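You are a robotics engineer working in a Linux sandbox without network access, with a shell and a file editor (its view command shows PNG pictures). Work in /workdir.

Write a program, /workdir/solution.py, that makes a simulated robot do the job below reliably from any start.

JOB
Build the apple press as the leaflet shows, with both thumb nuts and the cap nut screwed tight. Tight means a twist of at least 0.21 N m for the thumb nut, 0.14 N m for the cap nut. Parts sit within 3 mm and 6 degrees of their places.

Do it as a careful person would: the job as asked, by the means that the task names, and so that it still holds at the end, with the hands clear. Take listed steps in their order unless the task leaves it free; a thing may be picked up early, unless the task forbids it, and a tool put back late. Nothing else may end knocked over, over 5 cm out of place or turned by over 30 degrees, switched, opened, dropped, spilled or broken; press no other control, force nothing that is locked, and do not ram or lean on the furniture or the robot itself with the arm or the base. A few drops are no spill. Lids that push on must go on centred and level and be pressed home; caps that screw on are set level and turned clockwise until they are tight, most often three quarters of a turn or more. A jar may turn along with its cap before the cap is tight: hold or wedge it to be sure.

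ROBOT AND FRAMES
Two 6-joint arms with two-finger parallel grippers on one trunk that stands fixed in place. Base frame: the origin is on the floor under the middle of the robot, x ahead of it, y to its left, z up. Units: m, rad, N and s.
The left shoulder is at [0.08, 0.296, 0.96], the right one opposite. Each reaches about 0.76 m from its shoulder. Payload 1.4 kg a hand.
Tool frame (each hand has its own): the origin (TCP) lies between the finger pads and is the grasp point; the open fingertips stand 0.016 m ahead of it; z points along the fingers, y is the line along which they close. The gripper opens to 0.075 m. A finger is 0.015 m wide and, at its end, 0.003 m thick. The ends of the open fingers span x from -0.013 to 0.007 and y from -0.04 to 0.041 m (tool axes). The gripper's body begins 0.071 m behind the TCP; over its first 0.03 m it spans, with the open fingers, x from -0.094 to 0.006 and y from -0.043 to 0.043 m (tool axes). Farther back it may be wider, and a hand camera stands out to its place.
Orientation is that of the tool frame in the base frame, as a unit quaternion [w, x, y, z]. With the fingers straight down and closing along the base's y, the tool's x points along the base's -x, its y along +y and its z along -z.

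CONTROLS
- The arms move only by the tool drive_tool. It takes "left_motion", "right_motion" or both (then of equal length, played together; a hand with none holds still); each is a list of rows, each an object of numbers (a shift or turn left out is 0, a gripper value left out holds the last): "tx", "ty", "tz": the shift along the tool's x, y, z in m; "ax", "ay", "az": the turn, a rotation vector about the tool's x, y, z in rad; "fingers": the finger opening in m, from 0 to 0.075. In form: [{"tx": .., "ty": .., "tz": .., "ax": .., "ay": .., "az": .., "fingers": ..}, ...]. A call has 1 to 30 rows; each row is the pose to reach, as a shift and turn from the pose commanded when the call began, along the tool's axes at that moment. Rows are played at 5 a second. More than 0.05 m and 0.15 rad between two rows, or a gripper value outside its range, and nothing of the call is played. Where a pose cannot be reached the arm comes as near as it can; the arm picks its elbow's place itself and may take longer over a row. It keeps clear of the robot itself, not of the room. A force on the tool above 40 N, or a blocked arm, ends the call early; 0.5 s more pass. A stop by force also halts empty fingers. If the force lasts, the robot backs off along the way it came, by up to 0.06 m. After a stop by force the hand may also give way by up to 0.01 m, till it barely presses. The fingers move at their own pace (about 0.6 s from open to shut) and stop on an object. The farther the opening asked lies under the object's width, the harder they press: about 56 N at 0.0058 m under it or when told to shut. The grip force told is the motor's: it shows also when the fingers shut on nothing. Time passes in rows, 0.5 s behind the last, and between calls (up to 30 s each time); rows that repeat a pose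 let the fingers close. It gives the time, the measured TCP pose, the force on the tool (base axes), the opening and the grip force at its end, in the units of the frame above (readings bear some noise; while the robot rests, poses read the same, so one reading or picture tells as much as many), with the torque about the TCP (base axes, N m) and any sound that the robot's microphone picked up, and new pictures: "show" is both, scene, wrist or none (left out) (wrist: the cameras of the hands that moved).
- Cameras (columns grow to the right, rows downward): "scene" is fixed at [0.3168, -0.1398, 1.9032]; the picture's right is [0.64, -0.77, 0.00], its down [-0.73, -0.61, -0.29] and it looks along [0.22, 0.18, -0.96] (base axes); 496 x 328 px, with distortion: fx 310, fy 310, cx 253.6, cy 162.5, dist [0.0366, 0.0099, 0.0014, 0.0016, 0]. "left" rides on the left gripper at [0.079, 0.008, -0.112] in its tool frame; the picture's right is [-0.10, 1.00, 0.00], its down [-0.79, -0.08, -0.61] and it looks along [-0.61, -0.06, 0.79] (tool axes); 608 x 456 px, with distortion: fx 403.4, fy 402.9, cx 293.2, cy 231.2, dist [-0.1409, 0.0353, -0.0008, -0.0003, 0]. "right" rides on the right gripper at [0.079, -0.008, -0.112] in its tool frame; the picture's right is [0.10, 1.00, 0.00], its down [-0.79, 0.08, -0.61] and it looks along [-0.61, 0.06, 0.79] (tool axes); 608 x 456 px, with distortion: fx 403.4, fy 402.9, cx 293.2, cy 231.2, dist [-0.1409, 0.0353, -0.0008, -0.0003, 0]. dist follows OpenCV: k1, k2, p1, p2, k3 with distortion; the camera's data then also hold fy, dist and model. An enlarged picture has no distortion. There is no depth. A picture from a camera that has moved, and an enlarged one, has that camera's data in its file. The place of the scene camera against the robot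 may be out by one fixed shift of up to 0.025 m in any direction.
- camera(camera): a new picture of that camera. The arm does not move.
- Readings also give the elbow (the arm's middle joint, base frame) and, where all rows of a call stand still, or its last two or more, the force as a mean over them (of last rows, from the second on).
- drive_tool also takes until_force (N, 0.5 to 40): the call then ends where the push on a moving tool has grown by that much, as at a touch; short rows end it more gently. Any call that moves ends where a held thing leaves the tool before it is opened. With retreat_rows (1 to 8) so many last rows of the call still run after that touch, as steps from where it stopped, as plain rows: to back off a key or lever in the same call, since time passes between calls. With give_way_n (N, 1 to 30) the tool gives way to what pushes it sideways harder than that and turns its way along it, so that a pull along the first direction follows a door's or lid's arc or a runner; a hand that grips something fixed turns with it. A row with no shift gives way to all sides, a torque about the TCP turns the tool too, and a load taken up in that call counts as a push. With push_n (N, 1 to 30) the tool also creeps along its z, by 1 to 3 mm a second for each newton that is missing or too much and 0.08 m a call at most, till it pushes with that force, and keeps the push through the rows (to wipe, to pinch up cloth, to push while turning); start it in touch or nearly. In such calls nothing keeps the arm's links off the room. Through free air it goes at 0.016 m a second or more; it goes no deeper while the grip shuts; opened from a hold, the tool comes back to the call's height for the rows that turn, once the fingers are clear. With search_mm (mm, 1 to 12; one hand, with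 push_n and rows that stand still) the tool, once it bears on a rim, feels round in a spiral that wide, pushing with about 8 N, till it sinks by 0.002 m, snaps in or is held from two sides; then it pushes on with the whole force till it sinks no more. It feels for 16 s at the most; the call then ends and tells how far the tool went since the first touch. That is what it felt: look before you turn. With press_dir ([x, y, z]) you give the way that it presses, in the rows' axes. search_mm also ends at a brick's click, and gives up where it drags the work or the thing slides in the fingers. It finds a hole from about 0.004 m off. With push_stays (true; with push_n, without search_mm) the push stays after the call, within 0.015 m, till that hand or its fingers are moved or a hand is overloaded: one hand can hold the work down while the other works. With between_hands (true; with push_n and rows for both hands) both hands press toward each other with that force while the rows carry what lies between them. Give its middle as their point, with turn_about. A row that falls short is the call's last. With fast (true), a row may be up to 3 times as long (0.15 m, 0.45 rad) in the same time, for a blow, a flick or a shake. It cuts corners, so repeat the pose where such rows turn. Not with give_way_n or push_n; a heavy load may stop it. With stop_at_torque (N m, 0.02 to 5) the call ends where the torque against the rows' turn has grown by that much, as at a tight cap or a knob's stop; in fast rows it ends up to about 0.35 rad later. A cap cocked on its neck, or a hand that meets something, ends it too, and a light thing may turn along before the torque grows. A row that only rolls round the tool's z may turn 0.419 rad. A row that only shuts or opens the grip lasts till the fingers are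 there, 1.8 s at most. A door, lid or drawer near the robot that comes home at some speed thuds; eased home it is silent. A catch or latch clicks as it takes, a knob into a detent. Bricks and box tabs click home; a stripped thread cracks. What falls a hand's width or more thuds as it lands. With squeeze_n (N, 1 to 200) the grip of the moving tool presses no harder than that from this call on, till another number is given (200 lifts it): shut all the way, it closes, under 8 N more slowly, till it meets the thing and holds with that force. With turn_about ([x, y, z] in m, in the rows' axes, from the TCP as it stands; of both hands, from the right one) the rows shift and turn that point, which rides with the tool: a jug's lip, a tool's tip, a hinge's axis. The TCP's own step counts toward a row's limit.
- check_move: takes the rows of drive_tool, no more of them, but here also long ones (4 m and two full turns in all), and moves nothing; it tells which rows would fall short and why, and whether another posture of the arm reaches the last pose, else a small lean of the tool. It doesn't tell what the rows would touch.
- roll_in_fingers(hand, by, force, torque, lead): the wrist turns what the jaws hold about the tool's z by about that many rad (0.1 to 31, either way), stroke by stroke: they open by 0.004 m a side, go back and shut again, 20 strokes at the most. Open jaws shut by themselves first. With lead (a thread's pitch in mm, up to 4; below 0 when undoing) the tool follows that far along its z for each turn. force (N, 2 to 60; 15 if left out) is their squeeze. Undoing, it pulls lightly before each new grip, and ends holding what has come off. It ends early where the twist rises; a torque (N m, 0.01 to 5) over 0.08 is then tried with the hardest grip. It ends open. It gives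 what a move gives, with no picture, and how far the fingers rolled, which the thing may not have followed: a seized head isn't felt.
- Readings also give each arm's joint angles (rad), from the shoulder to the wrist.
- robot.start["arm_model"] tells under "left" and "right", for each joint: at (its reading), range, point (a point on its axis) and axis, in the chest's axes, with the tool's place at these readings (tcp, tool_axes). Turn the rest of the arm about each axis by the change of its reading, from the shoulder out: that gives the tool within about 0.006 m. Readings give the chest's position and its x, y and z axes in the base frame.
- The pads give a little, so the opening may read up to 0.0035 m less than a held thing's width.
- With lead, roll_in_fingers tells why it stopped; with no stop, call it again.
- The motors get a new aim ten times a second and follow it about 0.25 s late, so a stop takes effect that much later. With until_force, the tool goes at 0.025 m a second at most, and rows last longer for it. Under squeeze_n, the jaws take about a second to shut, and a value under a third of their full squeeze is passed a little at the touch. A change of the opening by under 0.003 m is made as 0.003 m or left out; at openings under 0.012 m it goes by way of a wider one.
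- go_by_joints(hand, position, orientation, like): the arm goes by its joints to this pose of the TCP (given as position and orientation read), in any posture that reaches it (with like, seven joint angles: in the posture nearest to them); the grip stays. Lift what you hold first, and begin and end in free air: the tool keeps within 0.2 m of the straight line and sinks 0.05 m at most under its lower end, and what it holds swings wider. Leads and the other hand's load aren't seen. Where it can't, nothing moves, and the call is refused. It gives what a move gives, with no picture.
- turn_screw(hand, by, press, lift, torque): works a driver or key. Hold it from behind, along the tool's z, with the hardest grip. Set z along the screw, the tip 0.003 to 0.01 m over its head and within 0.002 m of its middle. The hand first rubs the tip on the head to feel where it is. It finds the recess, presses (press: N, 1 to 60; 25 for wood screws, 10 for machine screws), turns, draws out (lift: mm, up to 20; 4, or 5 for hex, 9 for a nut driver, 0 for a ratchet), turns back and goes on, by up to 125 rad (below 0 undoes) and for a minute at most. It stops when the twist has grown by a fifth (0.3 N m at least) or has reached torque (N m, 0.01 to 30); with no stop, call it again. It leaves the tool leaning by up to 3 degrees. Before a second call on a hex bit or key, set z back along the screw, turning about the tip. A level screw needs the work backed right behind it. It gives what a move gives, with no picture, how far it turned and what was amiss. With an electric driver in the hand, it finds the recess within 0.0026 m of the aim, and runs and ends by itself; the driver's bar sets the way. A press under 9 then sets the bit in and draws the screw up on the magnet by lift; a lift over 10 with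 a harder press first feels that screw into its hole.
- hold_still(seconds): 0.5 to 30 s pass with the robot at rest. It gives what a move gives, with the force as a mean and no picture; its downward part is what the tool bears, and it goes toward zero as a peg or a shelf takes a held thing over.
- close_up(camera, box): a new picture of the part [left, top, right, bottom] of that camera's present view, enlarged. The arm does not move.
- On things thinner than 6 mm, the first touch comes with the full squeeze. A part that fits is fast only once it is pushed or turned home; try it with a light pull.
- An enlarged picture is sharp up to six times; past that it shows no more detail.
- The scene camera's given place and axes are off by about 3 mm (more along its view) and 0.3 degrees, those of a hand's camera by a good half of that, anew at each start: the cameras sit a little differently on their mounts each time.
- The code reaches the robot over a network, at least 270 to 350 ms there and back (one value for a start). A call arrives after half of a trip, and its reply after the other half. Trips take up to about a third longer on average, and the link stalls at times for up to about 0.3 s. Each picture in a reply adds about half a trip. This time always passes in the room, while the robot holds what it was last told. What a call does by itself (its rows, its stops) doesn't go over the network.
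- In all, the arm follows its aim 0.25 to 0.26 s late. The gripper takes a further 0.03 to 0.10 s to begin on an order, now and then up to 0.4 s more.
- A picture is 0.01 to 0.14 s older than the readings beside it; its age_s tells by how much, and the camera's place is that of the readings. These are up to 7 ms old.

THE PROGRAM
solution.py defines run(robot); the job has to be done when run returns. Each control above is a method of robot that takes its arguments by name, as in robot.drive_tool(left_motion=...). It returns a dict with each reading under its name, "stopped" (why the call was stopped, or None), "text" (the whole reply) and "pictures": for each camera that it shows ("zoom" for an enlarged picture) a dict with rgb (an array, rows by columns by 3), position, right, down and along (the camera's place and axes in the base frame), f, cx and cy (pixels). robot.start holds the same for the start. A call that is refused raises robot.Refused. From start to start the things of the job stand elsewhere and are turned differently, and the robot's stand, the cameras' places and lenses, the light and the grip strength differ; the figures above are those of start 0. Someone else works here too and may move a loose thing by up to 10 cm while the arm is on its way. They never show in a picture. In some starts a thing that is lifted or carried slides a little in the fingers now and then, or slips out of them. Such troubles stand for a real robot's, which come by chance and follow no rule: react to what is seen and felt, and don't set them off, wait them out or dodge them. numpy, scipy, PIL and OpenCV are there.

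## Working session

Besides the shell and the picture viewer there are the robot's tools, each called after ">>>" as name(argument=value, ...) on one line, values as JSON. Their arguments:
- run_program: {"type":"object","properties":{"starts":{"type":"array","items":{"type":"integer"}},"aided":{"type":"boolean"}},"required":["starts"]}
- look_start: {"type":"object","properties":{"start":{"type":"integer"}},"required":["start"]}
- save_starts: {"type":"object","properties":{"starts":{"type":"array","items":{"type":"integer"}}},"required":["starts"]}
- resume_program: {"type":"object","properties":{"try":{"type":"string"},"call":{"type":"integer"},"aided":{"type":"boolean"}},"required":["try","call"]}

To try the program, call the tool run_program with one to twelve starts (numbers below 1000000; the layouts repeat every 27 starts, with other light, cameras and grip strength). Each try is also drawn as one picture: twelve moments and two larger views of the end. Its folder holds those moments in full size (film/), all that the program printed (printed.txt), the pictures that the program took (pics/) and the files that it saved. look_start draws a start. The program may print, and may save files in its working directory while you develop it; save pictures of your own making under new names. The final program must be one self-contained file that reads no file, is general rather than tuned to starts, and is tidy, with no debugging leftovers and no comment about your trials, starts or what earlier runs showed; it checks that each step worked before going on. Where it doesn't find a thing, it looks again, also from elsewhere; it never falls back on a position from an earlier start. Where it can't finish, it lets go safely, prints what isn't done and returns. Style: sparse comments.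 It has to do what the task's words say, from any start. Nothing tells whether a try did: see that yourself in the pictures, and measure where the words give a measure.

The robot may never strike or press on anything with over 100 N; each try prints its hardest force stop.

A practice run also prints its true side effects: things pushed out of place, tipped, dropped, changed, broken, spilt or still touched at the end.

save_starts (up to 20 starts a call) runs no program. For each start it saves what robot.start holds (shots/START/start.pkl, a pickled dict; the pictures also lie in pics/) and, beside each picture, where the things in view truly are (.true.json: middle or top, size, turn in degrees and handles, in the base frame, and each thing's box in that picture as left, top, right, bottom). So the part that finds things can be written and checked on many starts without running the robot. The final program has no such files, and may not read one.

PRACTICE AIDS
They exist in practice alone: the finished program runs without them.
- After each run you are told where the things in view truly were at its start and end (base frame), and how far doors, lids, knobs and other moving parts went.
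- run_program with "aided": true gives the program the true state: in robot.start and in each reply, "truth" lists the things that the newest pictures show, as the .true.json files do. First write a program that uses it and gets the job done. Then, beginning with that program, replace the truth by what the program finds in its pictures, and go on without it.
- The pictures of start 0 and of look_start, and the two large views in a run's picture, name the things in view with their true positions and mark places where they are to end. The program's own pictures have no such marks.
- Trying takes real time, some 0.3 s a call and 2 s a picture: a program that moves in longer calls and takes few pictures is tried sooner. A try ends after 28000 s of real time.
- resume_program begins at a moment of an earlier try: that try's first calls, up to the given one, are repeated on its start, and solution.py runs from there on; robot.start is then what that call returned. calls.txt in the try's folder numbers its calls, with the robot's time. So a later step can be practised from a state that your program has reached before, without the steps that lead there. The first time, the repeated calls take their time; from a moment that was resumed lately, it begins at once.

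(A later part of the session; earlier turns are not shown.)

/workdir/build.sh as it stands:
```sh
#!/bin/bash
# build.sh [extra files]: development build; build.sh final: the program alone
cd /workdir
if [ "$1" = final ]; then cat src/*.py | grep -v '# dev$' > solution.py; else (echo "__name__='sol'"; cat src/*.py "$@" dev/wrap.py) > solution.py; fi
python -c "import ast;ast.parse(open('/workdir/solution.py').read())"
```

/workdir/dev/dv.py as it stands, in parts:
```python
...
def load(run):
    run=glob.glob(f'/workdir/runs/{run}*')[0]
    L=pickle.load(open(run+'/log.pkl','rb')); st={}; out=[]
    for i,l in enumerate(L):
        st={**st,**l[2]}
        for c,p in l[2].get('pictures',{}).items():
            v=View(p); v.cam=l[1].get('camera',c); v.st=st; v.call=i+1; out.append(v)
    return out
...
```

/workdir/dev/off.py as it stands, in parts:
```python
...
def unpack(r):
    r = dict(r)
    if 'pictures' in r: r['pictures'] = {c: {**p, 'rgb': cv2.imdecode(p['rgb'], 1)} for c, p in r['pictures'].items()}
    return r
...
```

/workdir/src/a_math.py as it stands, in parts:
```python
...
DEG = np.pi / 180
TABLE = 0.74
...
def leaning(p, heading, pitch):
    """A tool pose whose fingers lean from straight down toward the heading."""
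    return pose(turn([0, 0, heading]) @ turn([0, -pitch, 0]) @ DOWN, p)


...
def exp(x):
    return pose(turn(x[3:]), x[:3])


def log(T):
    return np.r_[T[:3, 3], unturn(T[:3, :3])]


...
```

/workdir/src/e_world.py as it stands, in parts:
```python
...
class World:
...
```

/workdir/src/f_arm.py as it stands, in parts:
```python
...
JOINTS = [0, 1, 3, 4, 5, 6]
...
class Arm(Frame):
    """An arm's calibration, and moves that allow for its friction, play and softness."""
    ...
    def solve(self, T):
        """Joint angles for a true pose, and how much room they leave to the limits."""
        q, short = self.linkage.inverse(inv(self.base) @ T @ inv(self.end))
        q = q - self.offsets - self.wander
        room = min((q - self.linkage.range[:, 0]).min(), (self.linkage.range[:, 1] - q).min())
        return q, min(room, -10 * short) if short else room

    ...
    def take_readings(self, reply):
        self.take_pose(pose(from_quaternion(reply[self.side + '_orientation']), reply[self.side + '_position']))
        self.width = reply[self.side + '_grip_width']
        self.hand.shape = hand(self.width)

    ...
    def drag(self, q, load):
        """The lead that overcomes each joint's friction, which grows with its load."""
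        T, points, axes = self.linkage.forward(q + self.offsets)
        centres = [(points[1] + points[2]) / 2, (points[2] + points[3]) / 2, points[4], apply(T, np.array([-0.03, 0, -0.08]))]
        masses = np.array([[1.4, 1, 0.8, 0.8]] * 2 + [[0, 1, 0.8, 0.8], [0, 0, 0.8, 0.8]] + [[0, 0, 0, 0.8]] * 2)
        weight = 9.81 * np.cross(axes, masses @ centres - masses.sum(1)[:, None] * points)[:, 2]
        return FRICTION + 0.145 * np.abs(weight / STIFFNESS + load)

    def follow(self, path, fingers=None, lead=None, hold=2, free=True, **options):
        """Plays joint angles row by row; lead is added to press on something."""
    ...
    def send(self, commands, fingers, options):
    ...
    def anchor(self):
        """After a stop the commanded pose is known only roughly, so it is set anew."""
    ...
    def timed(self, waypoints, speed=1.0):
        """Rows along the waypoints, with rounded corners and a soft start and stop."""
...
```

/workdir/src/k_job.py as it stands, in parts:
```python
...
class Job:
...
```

View /workdir/runs/027_start3/film.png

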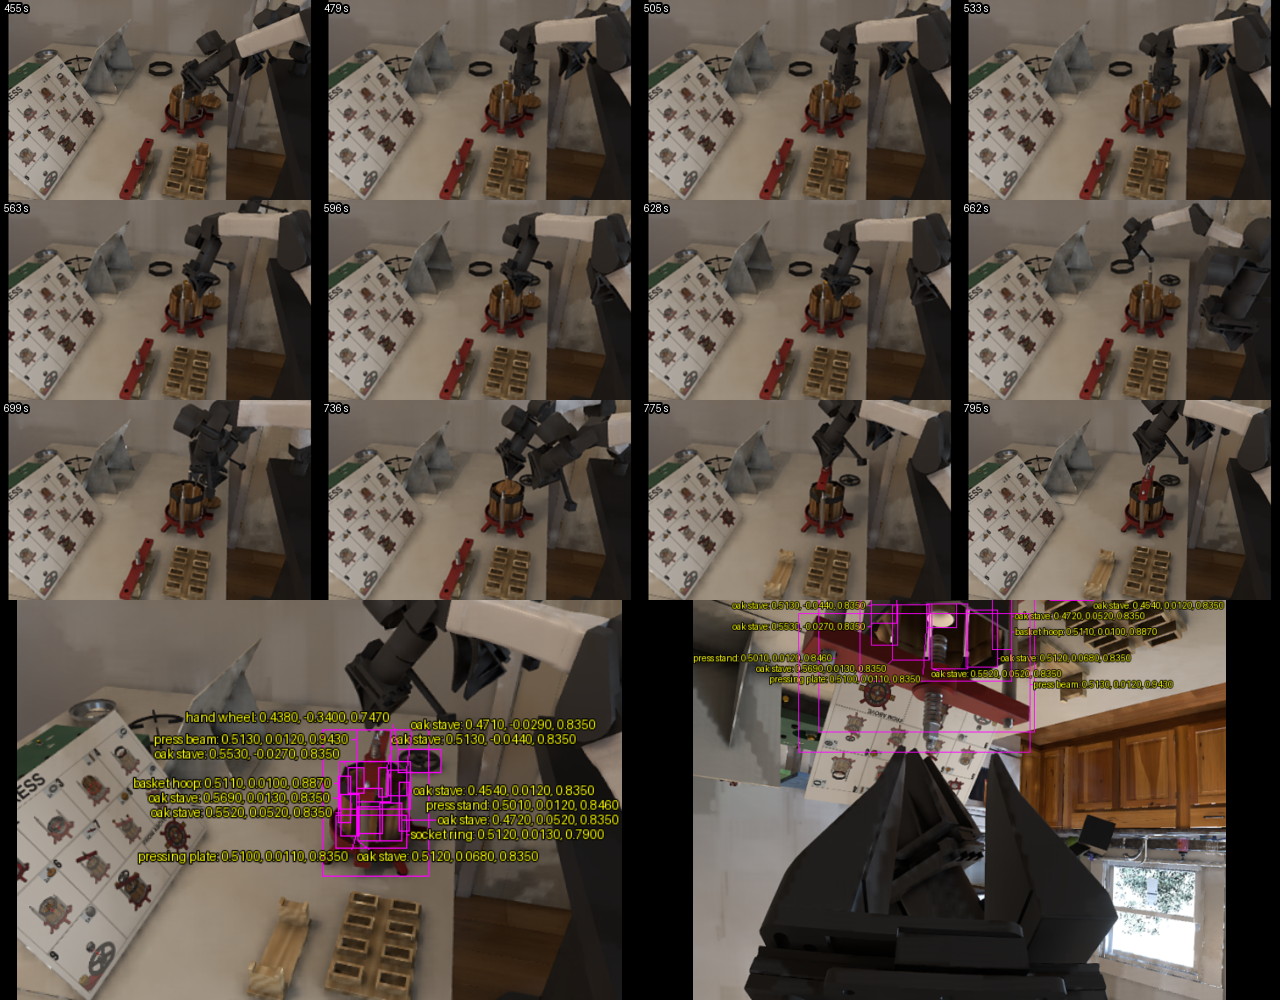

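```bash
cd /workdir; python tmp/mv.py 027 370 377;  python tmp/mv.py 027 397 404; python tmp/mv.py 027 420 427; cat tmp/mv2.py
```

```text
370 right hoop free rows 4 dp [-3.2 -2.8 -1.5]
    move [  4.  -2.  35. -58.  15.  -7.]  miss [ 1.1 -1.1 -0.  19.3  1.6  4.5]  cmd-q [  5.5 -41.    5.2 -53.9   8.9 -18.4]
    drive [ 1. -1.  1. -1.  1. -1.]  fr [ 922.7 1196.6  760.4  996.3  905.3  985.7]  bias [ 284.1 -249.1 -226.8  -49.5 -121.2  -61.6] q [-0.58  0.51  1.45  0.52  1.22 -0.46]
373 right hoop free rows 4 dp [ 0.6 -2.  -3.1]
    move [ -9.  20.  -7. -13.   0.   0.]  miss [ 4.   2.6  7.2 -6.8  0.   0. ]  cmd-q [ -7.5  14.6 -30.6 -30.4   0.1  -4. ]
    drive [-1.  1. -1. -1.  0.  0.]  fr [ 922.7 1185.7  760.4  972.9  905.3  985.7]  bias [ 284.1 -260.  -226.8  -26.1 -121.2  -61.6] q [-0.6   0.54  1.45  0.5   1.22 -0.46]
376 right hoop push rows 3 dp [3.4 0.4 1.2]
    move [ -3.   3.  19. -22.   0.   0.]  miss [  3.5   1.   -0.6 -14.2   1.    0. ]  cmd-q [-7.  24.2 12.5  1.8 -4.2  0.7]
    drive [-1.  1.  1. -1.  0.  0.]  fr [ 922.7 1185.7  760.4  972.9  905.3  985.7]  bias [ 284.1 -260.  -226.8  -26.1 -121.2  -61.6] q [-0.6   0.54  1.46  0.47  1.22 -0.46]
377 right hoop push rows 6 dp [-2.7 -3.3 -4.1]
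    move [ -5.  -7.  59. -52.  -5.  -8.]  miss [ 1.   3.8  2.9 13.1 -3.   4.4]  cmd-q [ -4.5  17.1  37.9  78.9 -16.2   9.2]
    drive [-1. -1.  1. -1. -1. -1.]  fr [ 922.7 1185.7  760.4  972.9  905.3  985.7]  bias [ 284.1 -260.  -226.8  -26.1 -121.2  -61.6] q [-0.6   0.54  1.52  0.43  1.21 -0.46]
397 right plate free rows 4 dp [ 0.5 -0.2  3. ]
    move [-10. -24.  65. -48. -17. -18.]  miss [ 1.8 -4.6 -1.5 -0.6  2.7 -0.9]  cmd-q [ -5.3 -37.4   8.1 -26.3 -13.3  -9.6]
    drive [-1. -1.  1. -1. -1. -1.]  fr [ 981.3 1105.8  870.7  820.2  950.2  972. ]  bias [ 225.4 -153.6 -274.3   14.4 -166.1  -48. ] q [-0.62  0.74  0.84  0.92  1.51 -0.08]
400 right plate free rows 4 dp [ 1.1 -0.9  2. ]
    move [ -4. -16.  72. -56.   0.   0.]  miss [ 2.5 -4.   1.3 -3.1  0.   0. ]  cmd-q [ -6.7 -36.7   5.5 -24.   -3.2  -1.1]
    drive [-1. -1.  1. -1.  0.  0.]  fr [1043.2 1090.9  865.8  810.3  950.2  972. ]  bias [ 163.5 -138.7 -279.2   24.2 -166.1  -48. ] q [-0.62  0.71  0.92  0.86  1.52 -0.08]
403 right plate push rows 4 dp [-4.1 -2.2 -5.6]
    move [ -2.  -9.  56. -47.   0.   0.]  miss [-0.9  2.4  8.8 13.   1.1  0. ]  cmd-q [ -4.  -30.6   3.9 -23.2  -3.7  -1. ]
    drive [-1. -1.  1. -1.  0.  0.]  fr [1043.2 1090.9  865.8  810.3  950.2  972. ]  bias [ 163.5 -138.7 -279.2   24.2 -166.1  -48. ] q [-0.63  0.7   0.99  0.82  1.52 -0.08]
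404 right plate push rows 14 dp [4.6 3.8 3.2]
    move [  -1.   30.  270. -310.   -3.    2.]  miss [ -2.    3.2  -9.4 -16.6  -4.    1. ]  cmd-q [-2.9 16.4 16.  -9.8 -7.5  8.3]
    drive [-1.  1.  1. -1. -1.  1.]  fr [1043.2 1090.9  865.8  810.3  950.2  972. ]  bias [ 163.5 -138.7 -279.2   24.2 -166.1  -48. ] q [-0.63  0.74  1.25  0.5   1.51 -0.07]
420 left beam free rows 6 dp [ 1.5  0.6 -4.9]
    move [  3. -59. 123. -65.  10.   7.]  miss [ -1.7  20.4 -20.3  12.7   1.7  -2.5]  cmd-q [  6.2 -79.   15.1 -80.4  11.1  11.3]
    drive [ 1. -1.  1. -1.  1.  1.]  fr [ 988.8 1021.8 1065.2 1047.1 1319.4 1096.6]  bias [-167.7 -253.4 -269.9 -194.  -134.2 -166.3] q [0.55 0.77 0.74 1.08 1.57 0.04]
423 left beam free rows 3 dp [ 0.5  0.4 -2.1]
    move [  8.  -9.  32. -23.   0.   0.]  miss [-1.2  4.9 -1.2  0.5  0.   0.3]  cmd-q [  5.7 -68.8   0.7 -68.7  -1.1  -3.2]
    drive [ 1. -1.  1. -1.  0.  0.]  fr [1015.4 1038.6 1070.9 1048.7 1319.4 1096.6]  bias [-141.1 -270.2 -264.2 -195.6 -134.2 -166.3] q [0.56 0.76 0.77 1.05 1.57 0.04]
426 left beam push rows 3 dp [-0.3  0.7 -7.4]
    move [  1. -13.  54. -41.   0.   0.]  miss [-0.8  5.9 15.1 -8.   0.  -0.1]  cmd-q [  5.6 -59.2  -9.9 -43.4  -0.   -0.4]
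    drive [ 1. -1.  1. -1.  0.  0.]  fr [1015.4 1038.6 1070.9 1048.7 1319.4 1096.6]  bias [-141.1 -270.2 -264.2 -195.6 -134.2 -166.3] q [0.56 0.76 0.83 1.01 1.57 0.04]
427 left beam push rows 10 dp [-1.5  0.5 -2.4]
    move [   1.  -59.  172. -143.   -1.    2.]  miss [0.8 2.1 2.4 4.8 0.7 2.4]  cmd-q [ 4.  -4.7 27.8 17.1 -8.2  6.8]
    drive [ 1.  -1.   1.  -1.  -0.5  1. ]  fr [1015.4 1038.6 1070.9 1048.7 1319.4 1096.6]  bias [-141.1 -270.2 -264.2 -195.6 -134.2 -166.3] q [0.56 0.7  1.   0.87 1.57 0.04]
import sys
exec(open('/workdir/dev/off.py').read())
L, M = pickle.load(open(rundir(sys.argv[1]) + '/log.pkl', 'rb'))
lo, hi = int(sys.argv[2]), int(sys.argv[3])
f = lambda v: ' '.join(f'{x:5.0f}' for x in v * 1e3)
for m in M:
    if lo <= m['n'] <= hi and m['held']:
        print(m['n'], 'F' if m['free'] else 'P', len(m['path']), 'want', f((m['path'][-1] - m['q0'])[:5]), '| got', f((m['ang'] - m['q0'])[:5]), '| lag', f((m['cmd'] - m['q'])[:5]), '| drv', m['drive'][:4].round(1))
```

```bash
cd /workdir; cat > tmp/x3.py <<'E'

def run(robot):
    job = Job(robot); job.world.floor = TABLE + 0.1
    arm = job.left
    arm.follow(arm.timed([arm.angles, arm.solve(leaning((0.5, 0.16, 1.06), -0.3, 35 * DEG))[0]]))
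    rng = np.random.default_rng(1); R = []
    for j in (2, 4, 0, 3, 1):
        home = arm.q[j]
        for k in range(44):
            rows = (1, 1, 3)[k % 3]
            size = np.exp(rng.uniform(np.log(0.003), np.log(0.03))) * (0.6 if j == 0 else 1)
            sign = rng.choice([-1, 1]) if abs(arm.q[j] - home) < 0.035 else np.sign(home - arm.q[j])
            q0 = arm.q.copy(); drag = arm.drag(q0, 0)
            centre = q0 + drag * arm.bias
            first, last = centre.copy(), centre.copy()
            first[j] += sign * drag[j] * 0.75; last[j] += sign * (drag[j] + size)
            cmds = list(np.linspace(first, last, rows + 1)) + [last]
            arm.send(cmds, None, {})
            R.append((j, rows, sign, size, q0, arm.q.copy(), last, drag))
    pickle.dump(R, open('R.pkl', 'wb'))
E
./build.sh tmp/x3.py
```

```text
(no output)
```

>>> run_program(starts=[0], aided=true)

```text
start 0: the program ran to its end; ended at 350 s after 221 calls; force stops 0; side effects: none; picture: runs/028_start0/film.png
truly, at the start (base frame, m): press stand middle [0.566, 0.017, 0.846], turned -90.0 degrees; socket ring middle [0.656, -0.206, 0.75], turned -86.0 degrees; oak stave middle [0.45, 0.342, 0.805], turned -102.0 degrees; oak stave middle [0.518, 0.328, 0.805], turned -102.0 degrees; oak stave middle [0.44, 0.293, 0.805], turned -102.0 degrees; oak stave middle [0.508, 0.279, 0.805], turned -102.0 degrees; oak stave middle [0.498, 0.23, 0.805], turned -102.0 degrees; oak stave middle [0.43, 0.244, 0.805], turned -102.0 degrees; oak stave middle [0.42, 0.195, 0.805], turned -102.0 degrees; oak stave middle [0.488, 0.181, 0.805], turned -102.0 degrees; basket hoop middle [0.729, -0.4, 0.753], turned -85.0 degrees; pressing plate middle [0.449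, -0.183, 0.774], turned -94.0 degrees; press beam middle [0.665, 0.283, 0.808], turned -116.0 degrees; hand wheel middle [0.438, -0.387, 0.747], turned -75.0 degrees; thumb nut middle [0.431, -0.091, 0.748], turned -86.0 degrees; thumb nut middle [0.533, -0.271, 0.748], turned -58.0 degrees
truly, at the end (base frame, m): press stand middle [0.566, 0.017, 0.846], turned -90.0 degrees; socket ring middle [0.656, -0.206, 0.75], turned -86.0 degrees; oak stave middle [0.45, 0.342, 0.805], turned -102.0 degrees; oak stave middle [0.518, 0.328, 0.805], turned -102.0 degrees; oak stave middle [0.44, 0.293, 0.805], turned -102.0 degrees; oak stave middle [0.508, 0.279, 0.805], turned -102.0 degrees; oak stave middle [0.498, 0.23, 0.805], turned -102.0 degrees; oak stave middle [0.43, 0.244, 0.805], turned -102.0 degrees; oak stave middle [0.42, 0.195, 0.805], turned -102.0 degrees; oak stave middle [0.488, 0.181, 0.805], turned -102.0 degrees; basket hoop middle [0.729, -0.4, 0.753], turned -85.0 degrees; pressing plate middle [0.449, -0.183, 0.774], turned -94.0 degrees; press beam middle [0.665, 0.283, 0.808], turned -116.0 degrees; hand wheel middle [0.438, -0.387, 0.747], turned -75.0 degrees; thumb nut middle [0.431, -0.091, 0.748], turned -86.0 degrees; thumb nut middle [0.533, -0.271, 0.748], turned -58.0 degrees
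```

```bash
cd /workdir; cat > tmp/a3.py <<'E'
import pickle, numpy as np
np.set_printoptions(precision=1, suppress=True, linewidth=170)
R = pickle.load(open('/workdir/runs/028_start0/R.pkl', 'rb'))
for j in (2, 4, 0, 3, 1):
    print('joint', j, 'drag', round([r for r in R if r[0] == j][0][7][j] * 1e3, 1), 'others max', np.abs([r[5] - r[4] for r in R if r[0] == j]).max(0) * 1e3)
    for sign in (1, -1):
        for rows in (1, 3):
            rr = sorted([r for r in R if r[0] == j and r[2] == sign and r[1] == rows], key=lambda r: r[3])
            print('  sign', sign, 'rows', rows, ' '.join(f'{r[3]*1e3:.0f}:{sign*(r[5]-r[4])[j]*1e3:.1f}' for r in rr))
E
python tmp/a3.py
```

```text
joint 2 drag 17.7 others max [ 2.1  4.5 35.3  6.9  3.3  2.8]
  sign 1 rows 1 3:7.4 4:9.4 4:12.2 6:18.8 8:22.7 10:13.1 10:27.9 13:16.6 14:15.8 17:32.8 25:33.4
  sign 1 rows 3 6:21.3 10:24.2 10:22.2 11:27.6 12:23.4 19:35.3 21:35.3
  sign -1 rows 1 3:4.5 3:-0.8 4:8.6 5:15.4 5:15.3 5:11.0 5:4.8 6:2.6 6:12.6 8:4.9 9:3.0 10:3.0 13:10.2 17:22.5 18:12.3 20:21.2 21:11.3 23:13.4 29:22.7
  sign -1 rows 3 4:1.8 17:19.9 18:25.4 20:21.5 27:32.2 27:20.9 28:25.6
joint 4 drag 9.5 others max [ 2.   3.3  6.9  6.7 23.5  2.4]
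  sign 1 rows 1 3:0.3 4:-0.3 5:-0.1 5:2.6 6:1.9 7:2.2 8:6.3 8:3.8 8:3.6 12:12.9 12:8.9 15:12.7 15:10.6 16:11.2 19:12.6 21:18.5 21:21.0 25:20.0
  sign 1 rows 3 3:3.3 4:1.9 5:0.0 7:3.5 9:1.4 13:11.5 14:7.7 16:12.6
  sign -1 rows 1 4:-0.3 4:2.2 5:4.0 5:4.5 7:6.3 8:5.7 14:10.1 17:19.2 20:19.0 23:21.1 28:23.5 30:22.6
  sign -1 rows 3 4:3.9 6:4.1 9:6.2 14:7.5 20:16.5 22:21.2
joint 0 drag 5.5 others max [17.1  3.4  7.3  5.5  2.6  3.1]
  sign 1 rows 1 2:3.5 2:6.0 3:1.3 3:1.6 3:6.4 4:0.7 4:3.7 4:5.7 5:6.1 5:2.2 5:2.0 9:7.6 9:7.1 11:9.1 17:16.7 18:17.1
  sign 1 rows 3 4:7.2 4:6.8 4:2.6 4:1.3 6:5.9 6:7.0 8:6.6 10:8.5
  sign -1 rows 1 2:0.5 3:1.9 3:0.5 4:5.0 4:0.5 4:3.4 6:6.7 6:6.0 7:6.2 8:7.9 11:7.4 11:8.4 12:10.3 17:15.7
  sign -1 rows 3 2:5.8 3:5.2 4:5.9 6:1.7 13:9.7 17:14.3
joint 3 drag 19.6 others max [ 2.4  3.4  7.2 35.1  3.5  2.9]
  sign 1 rows 1 4:3.1 5:2.3 5:3.1 7:4.3 8:3.1 9:17.5 10:7.1 10:10.5 11:15.5 13:17.6 18:19.7 18:22.9 21:25.3 22:19.1
  sign 1 rows 3 3:3.7 4:10.4 4:3.6 6:8.2 19:18.2 19:21.7 26:24.0 27:35.1
  sign -1 rows 1 3:0.5 4:0.9 4:12.9 5:16.8 6:15.1 6:15.4 7:16.1 7:9.0 10:12.9 11:15.9 12:10.3 13:8.1 16:21.4 17:19.5 19:20.7 21:21.4
  sign -1 rows 3 3:2.8 4:3.6 4:15.3 12:16.6 16:25.3 28:22.9
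joint 1 drag 21.6 others max [ 1.4 35.4  8.   8.5  3.1  2.6]
  sign 1 rows 1 3:1.6 4:-0.1 4:-0.4 4:3.8 4:0.2 4:2.0 6:3.8 6:1.6 7:1.3 8:1.3 8:4.0 9:0.7 9:1.4 11:11.8 13:14.5 13:14.8 13:13.8 19:13.2 21:18.3 25:17.1 28:20.9
  sign 1 rows 3 3:-1.3 3:-1.2 5:-0.6 11:13.1 14:12.8 17:8.8 23:19.8 25:17.8
  sign -1 rows 1 3:14.5 4:5.9 4:11.0 4:12.1 7:12.9 8:13.8 8:8.9 15:18.9 20:23.2
  sign -1 rows 3 7:11.2 9:10.2 11:15.1 17:20.4 22:24.7 28:35.4
```

```bash
cd /workdir; cat > tmp/a3b.py <<'E'
import pickle, numpy as np, sys
exec(open('/workdir/dev/off.py').read())
np.set_printoptions(precision=1, suppress=True, linewidth=170)
R = pickle.load(open('/workdir/runs/028_start0/R.pkl', 'rb'))
L, M = pickle.load(open('/workdir/runs/028_start0/log.pkl', 'rb'))
print({k: v for k, v in L[5][2].items() if k.startswith('left')})
f = lambda v: ' '.join(f'{x:6.1f}' for x in v * 1e3)
for i in list(range(0, 16)) + list(range(180, 200)):
    r = R[i]; ja = np.array(L[i + 2][2]['left_joint angles'])[JOINTS] - np.array(L[i + 1][2]['left_joint angles'])[JOINTS]
    print(r[0], r[1], f'{r[2]*r[3]*1e3:5.0f}', '| dq', f(r[5] - r[4]), '| read', f(ja), '| lag', f(r[6] - r[5]))
E
python tmp/a3b.py
```

```text
{'left_position': [0.5048, 0.1597, 1.0654], 'left_orientation': [0.308, 0.143, 0.94, -0.046], 'left_contact_force': [0.9, 0.0, -1.0], 'left_wrist_torque': [0.02, 0.02, 0.0], 'left_grip_width': 0.075, 'left_grasp_force': 0.1, 'left_joint angles': [0.307, 0.393, 0.0, 1.091, 1.026, 1.576, 0.005], 'left_elbow': [0.175, 0.2632, 1.2041], "left joints allow a turn about the tool's z of": [2.094, -2.094]}
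2 1    10 | dq   -1.6    1.6   13.1    0.1    2.1    2.5 | read   -2.0    0.0   14.0   -2.0    2.0    2.0 | lag    2.6   -4.7   14.4    1.7   -2.1   -1.7
2 1     4 | dq   -1.2    0.4    9.4    1.2   -0.7   -2.4 | read   -2.0    0.0   10.0    0.0    0.0    0.0 | lag    2.1   -3.5   12.6    0.6    0.7    3.2
2 3   -27 | dq    0.1   -1.3  -32.2   -0.3    1.2    0.2 | read    0.0   -1.0  -31.0    0.0    0.0    0.0 | lag    0.8   -1.8  -12.2    2.1   -1.2    0.7
2 1    -8 | dq   -0.3   -1.6   -4.9   -1.9   -1.0   -0.3 | read    0.0    0.0   -7.0    0.0    0.0    0.0 | lag    1.2   -1.5  -20.7    3.8    1.0    1.1
2 1   -20 | dq    1.3    0.6  -21.2    0.9    1.8    1.5 | read    0.0    0.0  -21.0   -1.0    0.0    0.0 | lag   -0.4   -3.7  -16.7    1.0   -1.8   -0.6
2 3    11 | dq   -0.4    0.2   27.6    0.3   -0.5   -0.7 | read    0.0    0.0   28.0    1.0    0.0    0.0 | lag    1.4   -3.3    0.8    1.6    0.5    1.5
2 1    -3 | dq   -0.6    0.2   -4.5   -0.4   -1.8   -0.4 | read    0.0    0.0   -4.0   -1.0    0.0    0.0 | lag    1.6   -3.2  -16.4    2.2    1.8    1.2
2 1    17 | dq    2.0   -1.6   32.8   -3.4    3.3    2.3 | read    0.0    1.0   27.0    1.0    0.0    0.0 | lag   -1.1   -1.5    2.0    5.3   -3.3   -1.5
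2 3     6 | dq   -1.4    1.1   21.3    2.9   -2.7   -1.3 | read    0.0    0.0   24.0    2.0    0.0    0.0 | lag    2.3   -4.1    2.8   -1.2    2.7    2.1
2 1   -18 | dq   -0.4    2.6  -12.3    3.5    0.6   -0.9 | read    0.0   -1.0   -7.0   -2.0    0.0    0.0 | lag    1.3   -5.6  -23.8   -1.8   -0.6    1.8
2 1    -6 | dq   -0.5   -1.2  -12.6   -3.2   -1.3    1.3 | read    0.0    0.0  -16.0    0.0    0.0    0.0 | lag    1.4   -1.9  -11.1    4.9    1.3   -0.4
2 3    -4 | dq   -0.4   -1.2   -1.8    0.6   -0.0   -0.7 | read    0.0    0.0   -1.0    0.0    0.0    0.0 | lag    1.3   -1.9  -20.0    1.2    0.0    1.6
2 1     8 | dq    1.3   -0.2   22.7   -1.2    1.2   -0.1 | read    0.0    1.0   20.0    0.0    0.0    0.0 | lag   -0.4   -2.8    2.6    3.0   -1.2    1.0
2 1    -5 | dq   -1.0   -1.2   -4.8   -2.4   -1.3   -0.9 | read    0.0   -1.0   -7.0    0.0    0.0    0.0 | lag    1.9   -1.8  -18.4    4.1    1.3    1.7
2 3   -17 | dq    1.1    0.6  -19.9    0.2    1.7    1.7 | read    0.0    0.0  -17.0    0.0    0.0    0.0 | lag   -0.2   -3.7  -14.6    1.6   -1.7   -0.8
2 1    -6 | dq    0.7    0.7   -2.6    2.1   -0.2   -1.3 | read    2.0    0.0   -2.0    0.0    2.0    0.0 | lag    0.2   -3.7  -20.8   -0.3    0.2    2.1
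1 1     4 | dq    1.0   -0.1    1.0   -0.9    0.6    0.9 | read    0.0    0.0    1.0    0.0    0.0    0.0 | lag   -0.1   21.8   -0.9    2.6   -0.6   -0.0
1 3     5 | dq    0.3   -0.6    2.0   -1.3   -0.4   -1.6 | read    0.0    2.0    0.0    0.0    0.0    0.0 | lag    0.6   23.5   -1.9    3.1    0.4    2.5
1 1     8 | dq   -0.6    1.3    3.1    1.8   -1.2    0.1 | read    0.0    0.0    6.0    0.0    0.0    0.0 | lag    1.5   24.5   -3.1   -0.0    1.2    0.7
1 1     9 | dq    0.6    1.4    4.6   -1.2    1.6    0.4 | read    0.0    2.0    3.0    0.0    0.0    0.0 | lag    0.3   25.4   -4.5    3.0   -1.6    0.4
1 3    23 | dq   -0.8   19.8    4.0   -2.9   -2.1   -1.2 | read    0.0   21.0    2.0   -2.0    0.0    0.0 | lag    1.7   21.2   -4.0    4.6    2.1    2.1
1 1     6 | dq    0.5    1.6    3.9    0.9    1.8    2.4 | read    0.0    0.0    7.0    0.0    0.0    0.0 | lag    0.4   22.9   -3.9    0.8   -1.8   -1.6
1 1   -20 | dq   -1.1  -23.2   -0.9    4.8   -1.7   -1.6 | read    0.0  -23.0   -4.0    5.0   -2.0    0.0 | lag    2.0  -21.3    1.0   -3.1    1.7    2.4
1 3     3 | dq   -0.4   -1.2    7.1   -4.0   -0.5   -0.2 | read    0.0    0.0    7.0   -3.0    2.0    0.0 | lag    1.3   22.7   -7.1    5.7    0.5    1.1
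1 1     4 | dq    0.5    0.2    0.2   -0.3    0.3    0.4 | read    0.0    0.0    0.0    0.0    0.0    0.0 | lag    0.4   21.6   -0.1    2.1   -0.3    0.4
1 1    28 | dq   -0.3   20.9    5.4   -3.3   -2.1   -0.7 | read    0.0   23.0    4.0   -2.0   -2.0    0.0 | lag    1.2   24.7   -5.3    5.1    2.1    1.6
1 3    17 | dq    0.9    8.8    1.2   -0.7    3.1    0.7 | read    0.0    7.0    2.0   -2.0    0.0    0.0 | lag    0.1   26.5   -1.1    2.4   -3.1    0.2
1 1    -4 | dq    0.1  -11.0   -4.0    8.5   -1.0   -0.0 | read    0.0  -12.0   -2.0    6.0    2.0    0.0 | lag    0.9  -17.6    4.1   -6.8    1.0    0.8
1 1    -7 | dq    0.1  -12.9    1.5   -1.4   -0.1   -0.6 | read    2.0  -13.0    0.0    1.0    0.0    0.0 | lag    0.9  -18.7   -1.5    3.1    0.1    1.4
1 3   -22 | dq   -1.0  -24.7   -1.7    1.2   -0.1    0.1 | read   -2.0  -22.0   -4.0    2.0   -2.0    0.0 | lag    1.9  -21.9    1.7    0.5    0.1    0.7
1 1     8 | dq    0.8    4.0   -0.0    0.1    1.7    0.3 | read    0.0    0.0    6.0   -3.0    2.0    0.0 | lag    0.1   21.6    0.1    1.6   -1.7    0.5
1 1     4 | dq    0.5   -0.4    1.7   -1.2   -0.3   -1.4 | read    0.0    0.0    1.0    0.0    0.0    0.0 | lag    0.4   21.8   -1.7    3.0    0.3    2.3
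1 3    25 | dq    0.3   17.8    5.1   -3.9   -0.6    1.5 | read    2.0   19.0    4.0   -2.0    0.0    0.0 | lag    0.6   25.4   -5.1    5.6    0.6   -0.6
1 1    13 | dq   -0.1   14.5   -0.2    2.3   -0.6    0.7 | read    0.0   14.0    1.0   -2.0   -2.0    0.0 | lag    1.0   16.1    0.3   -0.6    0.6    0.1
1 1    -4 | dq   -1.1   -5.9   -6.0    3.5   -1.3   -1.1 | read   -2.0   -5.0   -6.0    5.0    0.0    0.0 | lag    2.1  -22.3    6.0   -1.8    1.3    1.9
1 3    -9 | dq    1.1  -10.2    1.1   -1.4    2.0   -0.2 | read    2.0  -11.0   -2.0    0.0    2.0    0.0 | lag   -0.1  -22.7   -1.1    3.1   -2.0    1.0
```

```bash
cd /workdir; cat > tmp/x3.py <<'E'

def run(robot):
    job = Job(robot); job.world.floor = TABLE + 0.1
    arm = job.left
    arm.follow(arm.timed([arm.angles, arm.solve(leaning((0.5, 0.16, 1.06), -0.3, 35 * DEG))[0]]))
    arm.adrift = True; arm.anchor()
    R = []
    def go(tag, lag, rows, hold=1):
        q0 = arm.q.copy(); c0 = arm.command.copy(); last = q0 + np.array(lag) * 1e-3
        r = arm.send(list(np.linspace(c0, last, rows + 1)[1:]) + [last] * hold, None, {})
        R.append((tag, rows, q0, arm.q.copy(), c0, last, np.array(r['left_joint angles'])[JOINTS], r['left_contact_force']))
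    for o2 in (-5, -10, 0):
        go('centre', [0, -2, o2, 0, 0, 0], 4)
        for l1 in (10, 15, 20, -10, -15, -20, 15, -15):
            go('band', [0, l1, o2, 0, 0, 0], 4)
        for k in range(4):
            for rows in (2, 6):
                go('centre', [0, -2, o2, 0, 0, 0], 3)
                go('down', [0, 45, o2, 0, 0, 0], rows)
                go('centre', [0, -2, o2, 0, 0, 0], 3)
                go('up', [0, -45, o2, 0, 0, 0], rows)
    go('centre', [0, -2, -5, 0, 0, 0], 4)
    for k in range(6):
        r = robot.hold_still(seconds=3); q0 = arm.q.copy(); arm.take_readings(r); R.append(('still', 0, q0, arm.q.copy(), arm.command, arm.command, np.array(r['left_joint angles'])[JOINTS], r['left_contact_force']))
        if k == 2: go('band', [0, 15, -5, 0, 0, 0], 4)
    pickle.dump(R, open('R.pkl', 'wb'))
E
./build.sh tmp/x3.py
```

```text
(no output)
```

>>> run_program(starts=[0], aided=true)

```text
start 0: the program ran to its end; ended at 248 s after 133 calls; force stops 0; side effects: none; picture: runs/029_start0/film.png
truly, at the start (base frame, m): press stand middle [0.566, 0.017, 0.846], turned -90.0 degrees; socket ring middle [0.656, -0.206, 0.75], turned -86.0 degrees; oak stave middle [0.45, 0.342, 0.805], turned -102.0 degrees; oak stave middle [0.518, 0.328, 0.805], turned -102.0 degrees; oak stave middle [0.44, 0.293, 0.805], turned -102.0 degrees; oak stave middle [0.508, 0.279, 0.805], turned -102.0 degrees; oak stave middle [0.498, 0.23, 0.805], turned -102.0 degrees; oak stave middle [0.43, 0.244, 0.805], turned -102.0 degrees; oak stave middle [0.42, 0.195, 0.805], turned -102.0 degrees; oak stave middle [0.488, 0.181, 0.805], turned -102.0 degrees; basket hoop middle [0.729, -0.4, 0.753], turned -85.0 degrees; pressing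 plate middle [0.449, -0.183, 0.774], turned -94.0 degrees; press beam middle [0.665, 0.283, 0.808], turned -116.0 degrees; hand wheel middle [0.438, -0.387, 0.747], turned -75.0 degrees; thumb nut middle [0.431, -0.091, 0.748], turned -86.0 degrees; thumb nut middle [0.533, -0.271, 0.748], turned -58.0 degrees
truly, at the end (base frame, m): press stand middle [0.566, 0.017, 0.846], turned -90.0 degrees; socket ring middle [0.656, -0.206, 0.75], turned -86.0 degrees; oak stave middle [0.45, 0.342, 0.805], turned -102.0 degrees; oak stave middle [0.518, 0.328, 0.805], turned -102.0 degrees; oak stave middle [0.44, 0.293, 0.805], turned -102.0 degrees; oak stave middle [0.508, 0.279, 0.805], turned -102.0 degrees; oak stave middle [0.498, 0.23, 0.805], turned -102.0 degrees; oak stave middle [0.43, 0.244, 0.805], turned -102.0 degrees; oak stave middle [0.42, 0.195, 0.805], turned -102.0 degrees; oak stave middle [0.488, 0.181, 0.805], turned -102.0 degrees; basket hoop middle [0.729, -0.4, 0.753], turned -85.0 degrees; pressing plate middle [0.449, -0.183, 0.774], turned -94.0 degrees; press beam middle [0.665, 0.283, 0.808], turned -116.0 degrees; hand wheel middle [0.438, -0.387, 0.747], turned -75.0 degrees; thumb nut middle [0.431, -0.091, 0.748], turned -86.0 degrees; thumb nut middle [0.533, -0.271, 0.748], turned -58.0 degrees
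```

```bash
cd /workdir; cat > tmp/a3c.py <<'E'
import pickle, numpy as np, sys, glob
R = pickle.load(open(sorted(glob.glob('/workdir/runs/*/R.pkl'))[-1], 'rb'))
f = lambda v: ' '.join(f'{x:5.0f}' for x in v * 1e3)
last = R[0][6]
for r in R[:int(sys.argv[1])] + R[-8:]:
    print(f'{r[0]:6s}', r[1], '| read', f((r[6] - last)[:5]), '| lag', f((r[5] - r[3])[:5]), r[7]); last = r[6]
E
python tmp/a3c.py 83
```

```text
centre 4 | read     0     0     0     0     0 | lag     2    -2    -1    -4    -1 [-0.2, 0.0, -1.0]
band   4 | read     2     0     0     0     2 | lag     0    10    -6     1     0 [2.3, -0.9, 1.6]
band   4 | read    -2     0     4    -2    -2 | lag     1    13    -4    -1     1 [-7.7, 2.8, -3.6]
band   4 | read     0     2    -2     0     0 | lag     1    19    -4    -0     0 [-2.3, -0.3, 0.4]
band   4 | read     0    -2    -3     2     2 | lag    -1    -9    -3    -2    -3 [-2.2, 0.6, -2.3]
band   4 | read     0     0     0     2     0 | lag     1   -13    -7     2    -1 [0.2, -0.3, -1.8]
band   4 | read     0     0    -2     0     0 | lag    -1   -21     0    -4    -0 [2.0, -0.5, 0.4]
band   4 | read     2     0     3    -4     0 | lag    -0    15   -10     4     3 [-5.3, 2.9, -2.5]
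band   4 | read    -2     0    -3     4     0 | lag     1   -15    -1    -3    -2 [1.1, 0.5, 0.0]
centre 3 | read     0     0     0    -2     0 | lag     1    -2    -5     0     0 [3.3, -1.3, 2.0]
down   2 | read     0    33     9    -5     0 | lag    -0    13   -14     6     1 [-8.0, 2.5, -5.5]
centre 3 | read     0     0    -4     2    -2 | lag     1    -5     3    -5     3 [0.5, -0.7, 0.3]
up     2 | read    -2   -22    -7     5     2 | lag     0   -19    -5     1    -2 [5.6, -2.4, 2.0]
centre 3 | read     0     0     4    -2     0 | lag     0    -2    -6    -1     0 [3.5, -1.4, 2.6]
down   6 | read     0    22     7    -5     0 | lag    -0    21    -9     3    -1 [-4.3, 2.4, -1.7]
centre 3 | read     2     0    -2     2     0 | lag    -1    -0    -6     1    -1 [-7.5, 2.7, -5.6]
up     6 | read     0   -17    -9     5     0 | lag    -0   -30     8    -9    -1 [6.4, -2.7, 2.8]
centre 3 | read     0    -4     0    -4     0 | lag     1     2    -6     3     1 [-7.0, 2.6, -5.7]
down   2 | read     0    27     5    -5     0 | lag    -1    19   -13     6    -1 [-6.9, 2.2, -3.3]
centre 3 | read     0     0    -1     4     0 | lag    -0    -1    -4    -0    -0 [-4.3, 0.8, -3.5]
up     2 | read     0   -25    -9     3     0 | lag    -1   -21     2    -4    -0 [5.0, -1.6, 2.1]
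centre 3 | read     2     0     3    -2     0 | lag    -0    -4    -4    -2     1 [2.4, -1.1, 1.4]
down   6 | read    -2    26     7    -3     0 | lag     1    21   -15     6    -0 [-6.7, 1.7, -4.0]
centre 3 | read     0     0    -3     0     0 | lag     0    -3     0    -2    -0 [-4.9, 1.4, -3.5]
up     6 | read     0   -15    -9     5     0 | lag    -1   -29    -0    -4    -1 [4.0, -0.8, -0.8]
centre 3 | read     0    -4     5    -2     0 | lag     0     1    -8     2    -0 [-4.6, 1.5, -3.9]
down   2 | read     0    26     6    -5     0 | lag    -0    21   -13     7     2 [-4.1, 1.3, -2.4]
centre 3 | read     0     0    -4     2    -2 | lag     1    -4     2    -6     0 [0.1, -0.2, -0.1]
up     2 | read    -2   -26    -7     5     2 | lag    -0   -17     0    -3    -2 [5.3, -1.0, 2.0]
centre 3 | read     0     0     2    -2     0 | lag     0    -5    -2    -3     0 [3.6, -0.8, 3.0]
down   6 | read     0    30     7    -5    -2 | lag     1    16   -15     8     1 [-9.3, 3.0, -6.7]
centre 3 | read     0     0    -2     2     0 | lag     0    -2    -3    -1    -0 [-6.1, 2.1, -4.5]
up     6 | read     2   -12    -9     5     2 | lag    -1   -33     4    -7    -1 [3.8, -1.1, 0.0]
centre 3 | read     0    -6     6    -3     0 | lag     0     3   -10     4     1 [-5.7, 1.6, -4.9]
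down   2 | read     2    30     5    -6     0 | lag    -2    17   -13     6    -1 [-6.0, 2.3, -2.8]
centre 3 | read    -2     0    -4     2    -2 | lag     2    -4     1    -4     1 [1.2, 0.1, 0.1]
up     2 | read    -2   -23    -5     5     2 | lag     0   -22     1    -5    -2 [5.5, -1.8, 1.6]
centre 3 | read     2     0     2    -1     0 | lag     0    -1    -8     2     0 [0.5, 0.1, -0.5]
down   6 | read    -2    27     7    -6    -2 | lag     0    18   -12     5     1 [-8.5, 2.0, -4.5]
centre 3 | read     0     0    -2     2     0 | lag     1    -1    -5     0    -0 [-6.4, 2.1, -5.1]
up     6 | read     0   -16    -9     5     2 | lag    -1   -31     5    -7    -0 [4.7, -1.2, -0.8]
centre 4 | read     0     0     4    -3     0 | lag     0    -1   -15     4     2 [-2.7, 0.9, -2.8]
band   4 | read     2     0     2    -2     0 | lag    -0    10   -12     2    -0 [-4.1, 1.5, -2.7]
band   4 | read    -2     0     0     0     0 | lag    -0    14    -8    -1    -2 [0.3, 0.1, 1.3]
band   4 | read     2     0     0     0     0 | lag    -0    21   -13     2     2 [-2.8, 0.8, 0.8]
band   4 | read     0     0    -4     2     0 | lag     0   -12    -2    -6     0 [1.6, -0.7, 0.8]
band   4 | read    -2     0    -5     0     0 | lag     1   -12    -8     4     2 [-2.3, -0.7, -3.2]
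band   4 | read     0     0    -4     2     0 | lag    -1   -19    -9    -1    -3 [4.4, -1.4, 0.0]
band   4 | read     2     0     6    -4     0 | lag    -1    14   -14     3    -0 [-4.6, 1.2, -2.7]
band   4 | read     0     0    -7     4     0 | lag     1   -15    -2    -3     2 [-2.3, 0.2, -3.9]
centre 3 | read     0    -2     1    -2     0 | lag     0    -2   -11     1     0 [-4.1, 1.0, -3.4]
down   2 | read    -2    25     2    -5     0 | lag    -1    22   -15     6    -1 [-6.9, 1.9, -3.2]
centre 3 | read     2     0    -3     1     0 | lag     0    -4    -3    -5     0 [-0.4, 0.0, -0.8]
up     2 | read     0   -14    -6     6     0 | lag    -1   -30    -5    -3    -1 [1.3, -0.6, -3.0]
centre 3 | read     0     0     4    -4     0 | lag    -1    -0   -16     5    -0 [-5.4, 2.3, -6.1]
down   6 | read     0    19     5    -3     0 | lag     1    24   -13     2     2 [-5.8, 1.0, -2.8]
centre 3 | read     0     0    -3     1     0 | lag    -0    -3    -6    -3    -0 [-3.7, 1.9, -2.5]
up     6 | read     0   -18    -6     4     0 | lag     1   -27    -4    -4    -1 [2.8, -0.7, -0.9]
centre 3 | read     0     0     2    -2     0 | lag     0    -2   -13     3     0 [-3.1, 1.8, -3.4]
down   2 | read    -2    26     2    -5    -2 | lag    -0    16    -9     2    -0 [-5.4, 1.6, -3.4]
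centre 3 | read     2     0    -2     2     2 | lag    -0     1   -11     1     1 [-3.4, 0.9, -2.0]
up     2 | read    -2   -17    -7     5     0 | lag     1   -29    -1    -7    -1 [4.0, -1.8, 0.2]
centre 3 | read     2    -2     4    -2     0 | lag     0    -1   -13     2     0 [-2.9, 1.1, -2.9]
down   6 | read    -2    28     1    -5    -2 | lag     0    19   -13     6     2 [-5.2, 1.1, -2.0]
centre 3 | read     2     0    -3     2     2 | lag    -1    -3    -6    -4    -3 [-3.4, 1.3, -3.3]
up     6 | read     0   -12   -11     3     0 | lag     0   -31    -4    -0     1 [3.0, -0.8, -0.9]
centre 3 | read     0     0     4    -2     0 | lag    -0    -2   -13     2    -2 [-2.6, 1.4, -3.1]
down   2 | read    -2    23     5    -5    -2 | lag     2    21   -16     5     2 [-5.0, 1.6, -1.8]
centre 3 | read     2     0    -2     2     2 | lag    -1     0   -11     0    -1 [-2.7, 1.1, -1.4]
up     2 | read     0   -21    -8     5     0 | lag     0   -26     1    -7    -2 [6.6, -2.3, 0.9]
centre 3 | read     0    -2     5    -3     0 | lag    -0    -0   -14     3    -0 [-5.6, 1.5, -3.5]
down   6 | read    -2    17     3    -4     0 | lag     1    26   -11     2     1 [-5.2, 1.2, -0.2]
centre 3 | read     2     2    -1     2     0 | lag    -0    -4    -7    -2     0 [-5.7, 2.2, -6.0]
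up     6 | read    -2   -17    -9     5     0 | lag     0   -27    -0    -6     1 [3.7, -1.3, 0.4]
centre 3 | read     0     0     3    -3     0 | lag     0     0   -18     5     0 [-1.9, 0.4, -3.5]
down   2 | read     0    21     6    -4    -2 | lag     1    25   -16     5     1 [-6.0, 1.1, -0.7]
centre 3 | read     0    -2    -4     2     0 | lag     1    -4    -2    -6     0 [-3.7, 1.2, -3.0]
up     2 | read     0   -12    -5     3     2 | lag    -0   -32    -7    -2    -2 [-0.2, 0.5, -4.3]
centre 3 | read     0     0     3    -1     0 | lag    -1    -1   -15     4    -1 [-4.0, 1.9, -3.9]
down   6 | read     0    28    -1    -6    -2 | lag    -0    18    -7     3     1 [-4.3, 1.4, -3.1]
centre 3 | read     2    -2    -6     2     2 | lag    -1     0   -10     2    -0 [-2.6, -0.4, -3.2]
up     6 | read     0   -21    -7     5     0 | lag     0   -26     2    -8     0 [5.0, -2.1, 0.4]
centre 4 | read    -2     0     6    -3     0 | lag     1    -2    -5     2     1 [-5.5, 0.9, -4.2]
centre 4 | read    -1    49     5    -4    -2 | lag     0    -4    -6     1     0 [-5.9, 1.7, -4.4]
still  0 | read     0     0     0     0     0 | lag    -0    -2    -7     3    -0 [-2.6, 1.8, -2.8]
still  0 | read     0     0     0     0     0 | lag     0    -3    -4     1     0 [-2.0, 0.4, -0.9]
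still  0 | read     0     0    -2     0     0 | lag     0    -2    -7     3    -0 [-1.8, 1.1, -2.2]
band   4 | read     1     0     2    -1     0 | lag    -1    15    -8     2     0 [-2.8, 1.0, -0.8]
still  0 | read     0     2     0     0     2 | lag    -1    16   -10     4    -0 [-4.2, 1.3, -1.2]
still  0 | read     0     0     0     0     0 | lag    -1    16   -10     4    -0 [-4.2, 1.4, -0.9]
still  0 | read     0     0     0     0     0 | lag    -1    15    -9     4    -0 [-3.4, 1.0, -0.8]
```

```bash
cd /workdir; cat > tmp/a4.py <<'E'
exec(open('/workdir/dev/off.py').read())
rows = []
for run in sorted(glob.glob('/workdir/runs/0[12]*')):
    if int(run.split('/')[-1][:3]) < 17 or not os.path.exists(run + '/log.pkl'): continue
    L, M = pickle.load(open(run + '/log.pkl', 'rb'))
    if 'arm_model' not in L[0][2]: continue
    class Rb: start = unpack(L[0][2])
    w = World(); arms = {s: Arm(w, Rb, s) for s in ('left', 'right')}
    for m in M:
        if not m['free'] or m['held'] not in (None, 'stave'): continue
        P = np.vstack([m['q0'], m['path']]); st = np.diff(P, axis=0)
        run_ = np.zeros(6); drv = np.zeros(6)
        for s in st:
            drv = np.clip(drv + s / 0.0015, -1, 1); run_ = np.where(run_ * drv < 0, 0, run_) + s
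        got = m['ang'] - m['q0']
        rows.append(dict(run=run, side=m['side'], lag=m['cmd'] - m['q'], sign=np.sign(run_), run_=run_, drag=arms[m['side']].drag(m['q'], 0), q=m['q'], miss=m['ang'] - m['path'][-1], last=st[-1], n=len(st)))
pickle.dump(rows, open('/workdir/tmp/rows.pkl', 'wb'))
ok = [r for r in rows if (np.abs(r['run_'][1:4]) > 0.02).all() and np.abs(r['miss']).max() < 0.04]
print(len(rows), len(ok))
keys = sorted({(r['run'], r['side']) for r in ok})
for j in (1, 2, 3):
    y = np.array([r['lag'][j] for r in ok]) * 1e3
    G = np.array([[(r['run'], r['side']) == k for k in keys] for r in ok], float)
    own = np.array([r['sign'][j] * r['drag'][j] for r in ok]) * 1e3; dr = np.array([r['drag'][j] for r in ok]) * 1e3
    base = np.c_[G * own[:, None], G * dr[:, None]]
    others = np.array([[r['sign'][k] * r['drag'][k] for k in (1, 2, 3) if k != j] for r in ok]) * 1e3
    for name, X in (('own', base), ('cross', np.c_[base, others])):
        c = np.linalg.lstsq(X, y, rcond=None)[0]; e = y - X @ c
        print(j, name, 'rms', round(e.std() * np.sqrt(len(y) / (len(y) - X.shape[1])), 2), c[-2:] if name == 'cross' else '')
E
python tmp/a4.py
```

```text
Traceback (most recent call last):
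  File "/workdir/tmp/a4.py", line 8, in <module>
    w = World(); arms = {s: Arm(w, Rb, s) for s in ('left', 'right')}
                            ~~~^^^^^^^^^^
  File "/workdir/solution.py", line 775, in __init__
    picture = start['pictures'][side]
              ~~~~~~~~~~~~~~~~~^^^^^^
KeyError: 'right'
```

```bash
cd /workdir; sed -i "s/    if 'arm_model' not in L\[0\]\[2\]: continue/    if 'arm_model' not in L[0][2] or len(L[0][2].get('pictures', {})) < 3: continue/" tmp/a4.py; python tmp/a4.py
```

```text
386 264
1 own rms 5.85 
1 cross rms 5.79 [-0.048 -0.073]
2 own rms 8.71 
2 cross rms 8.7 [0.005 0.06 ]
3 own rms 5.92 
3 cross rms 5.93 [0.01 0.03]
```

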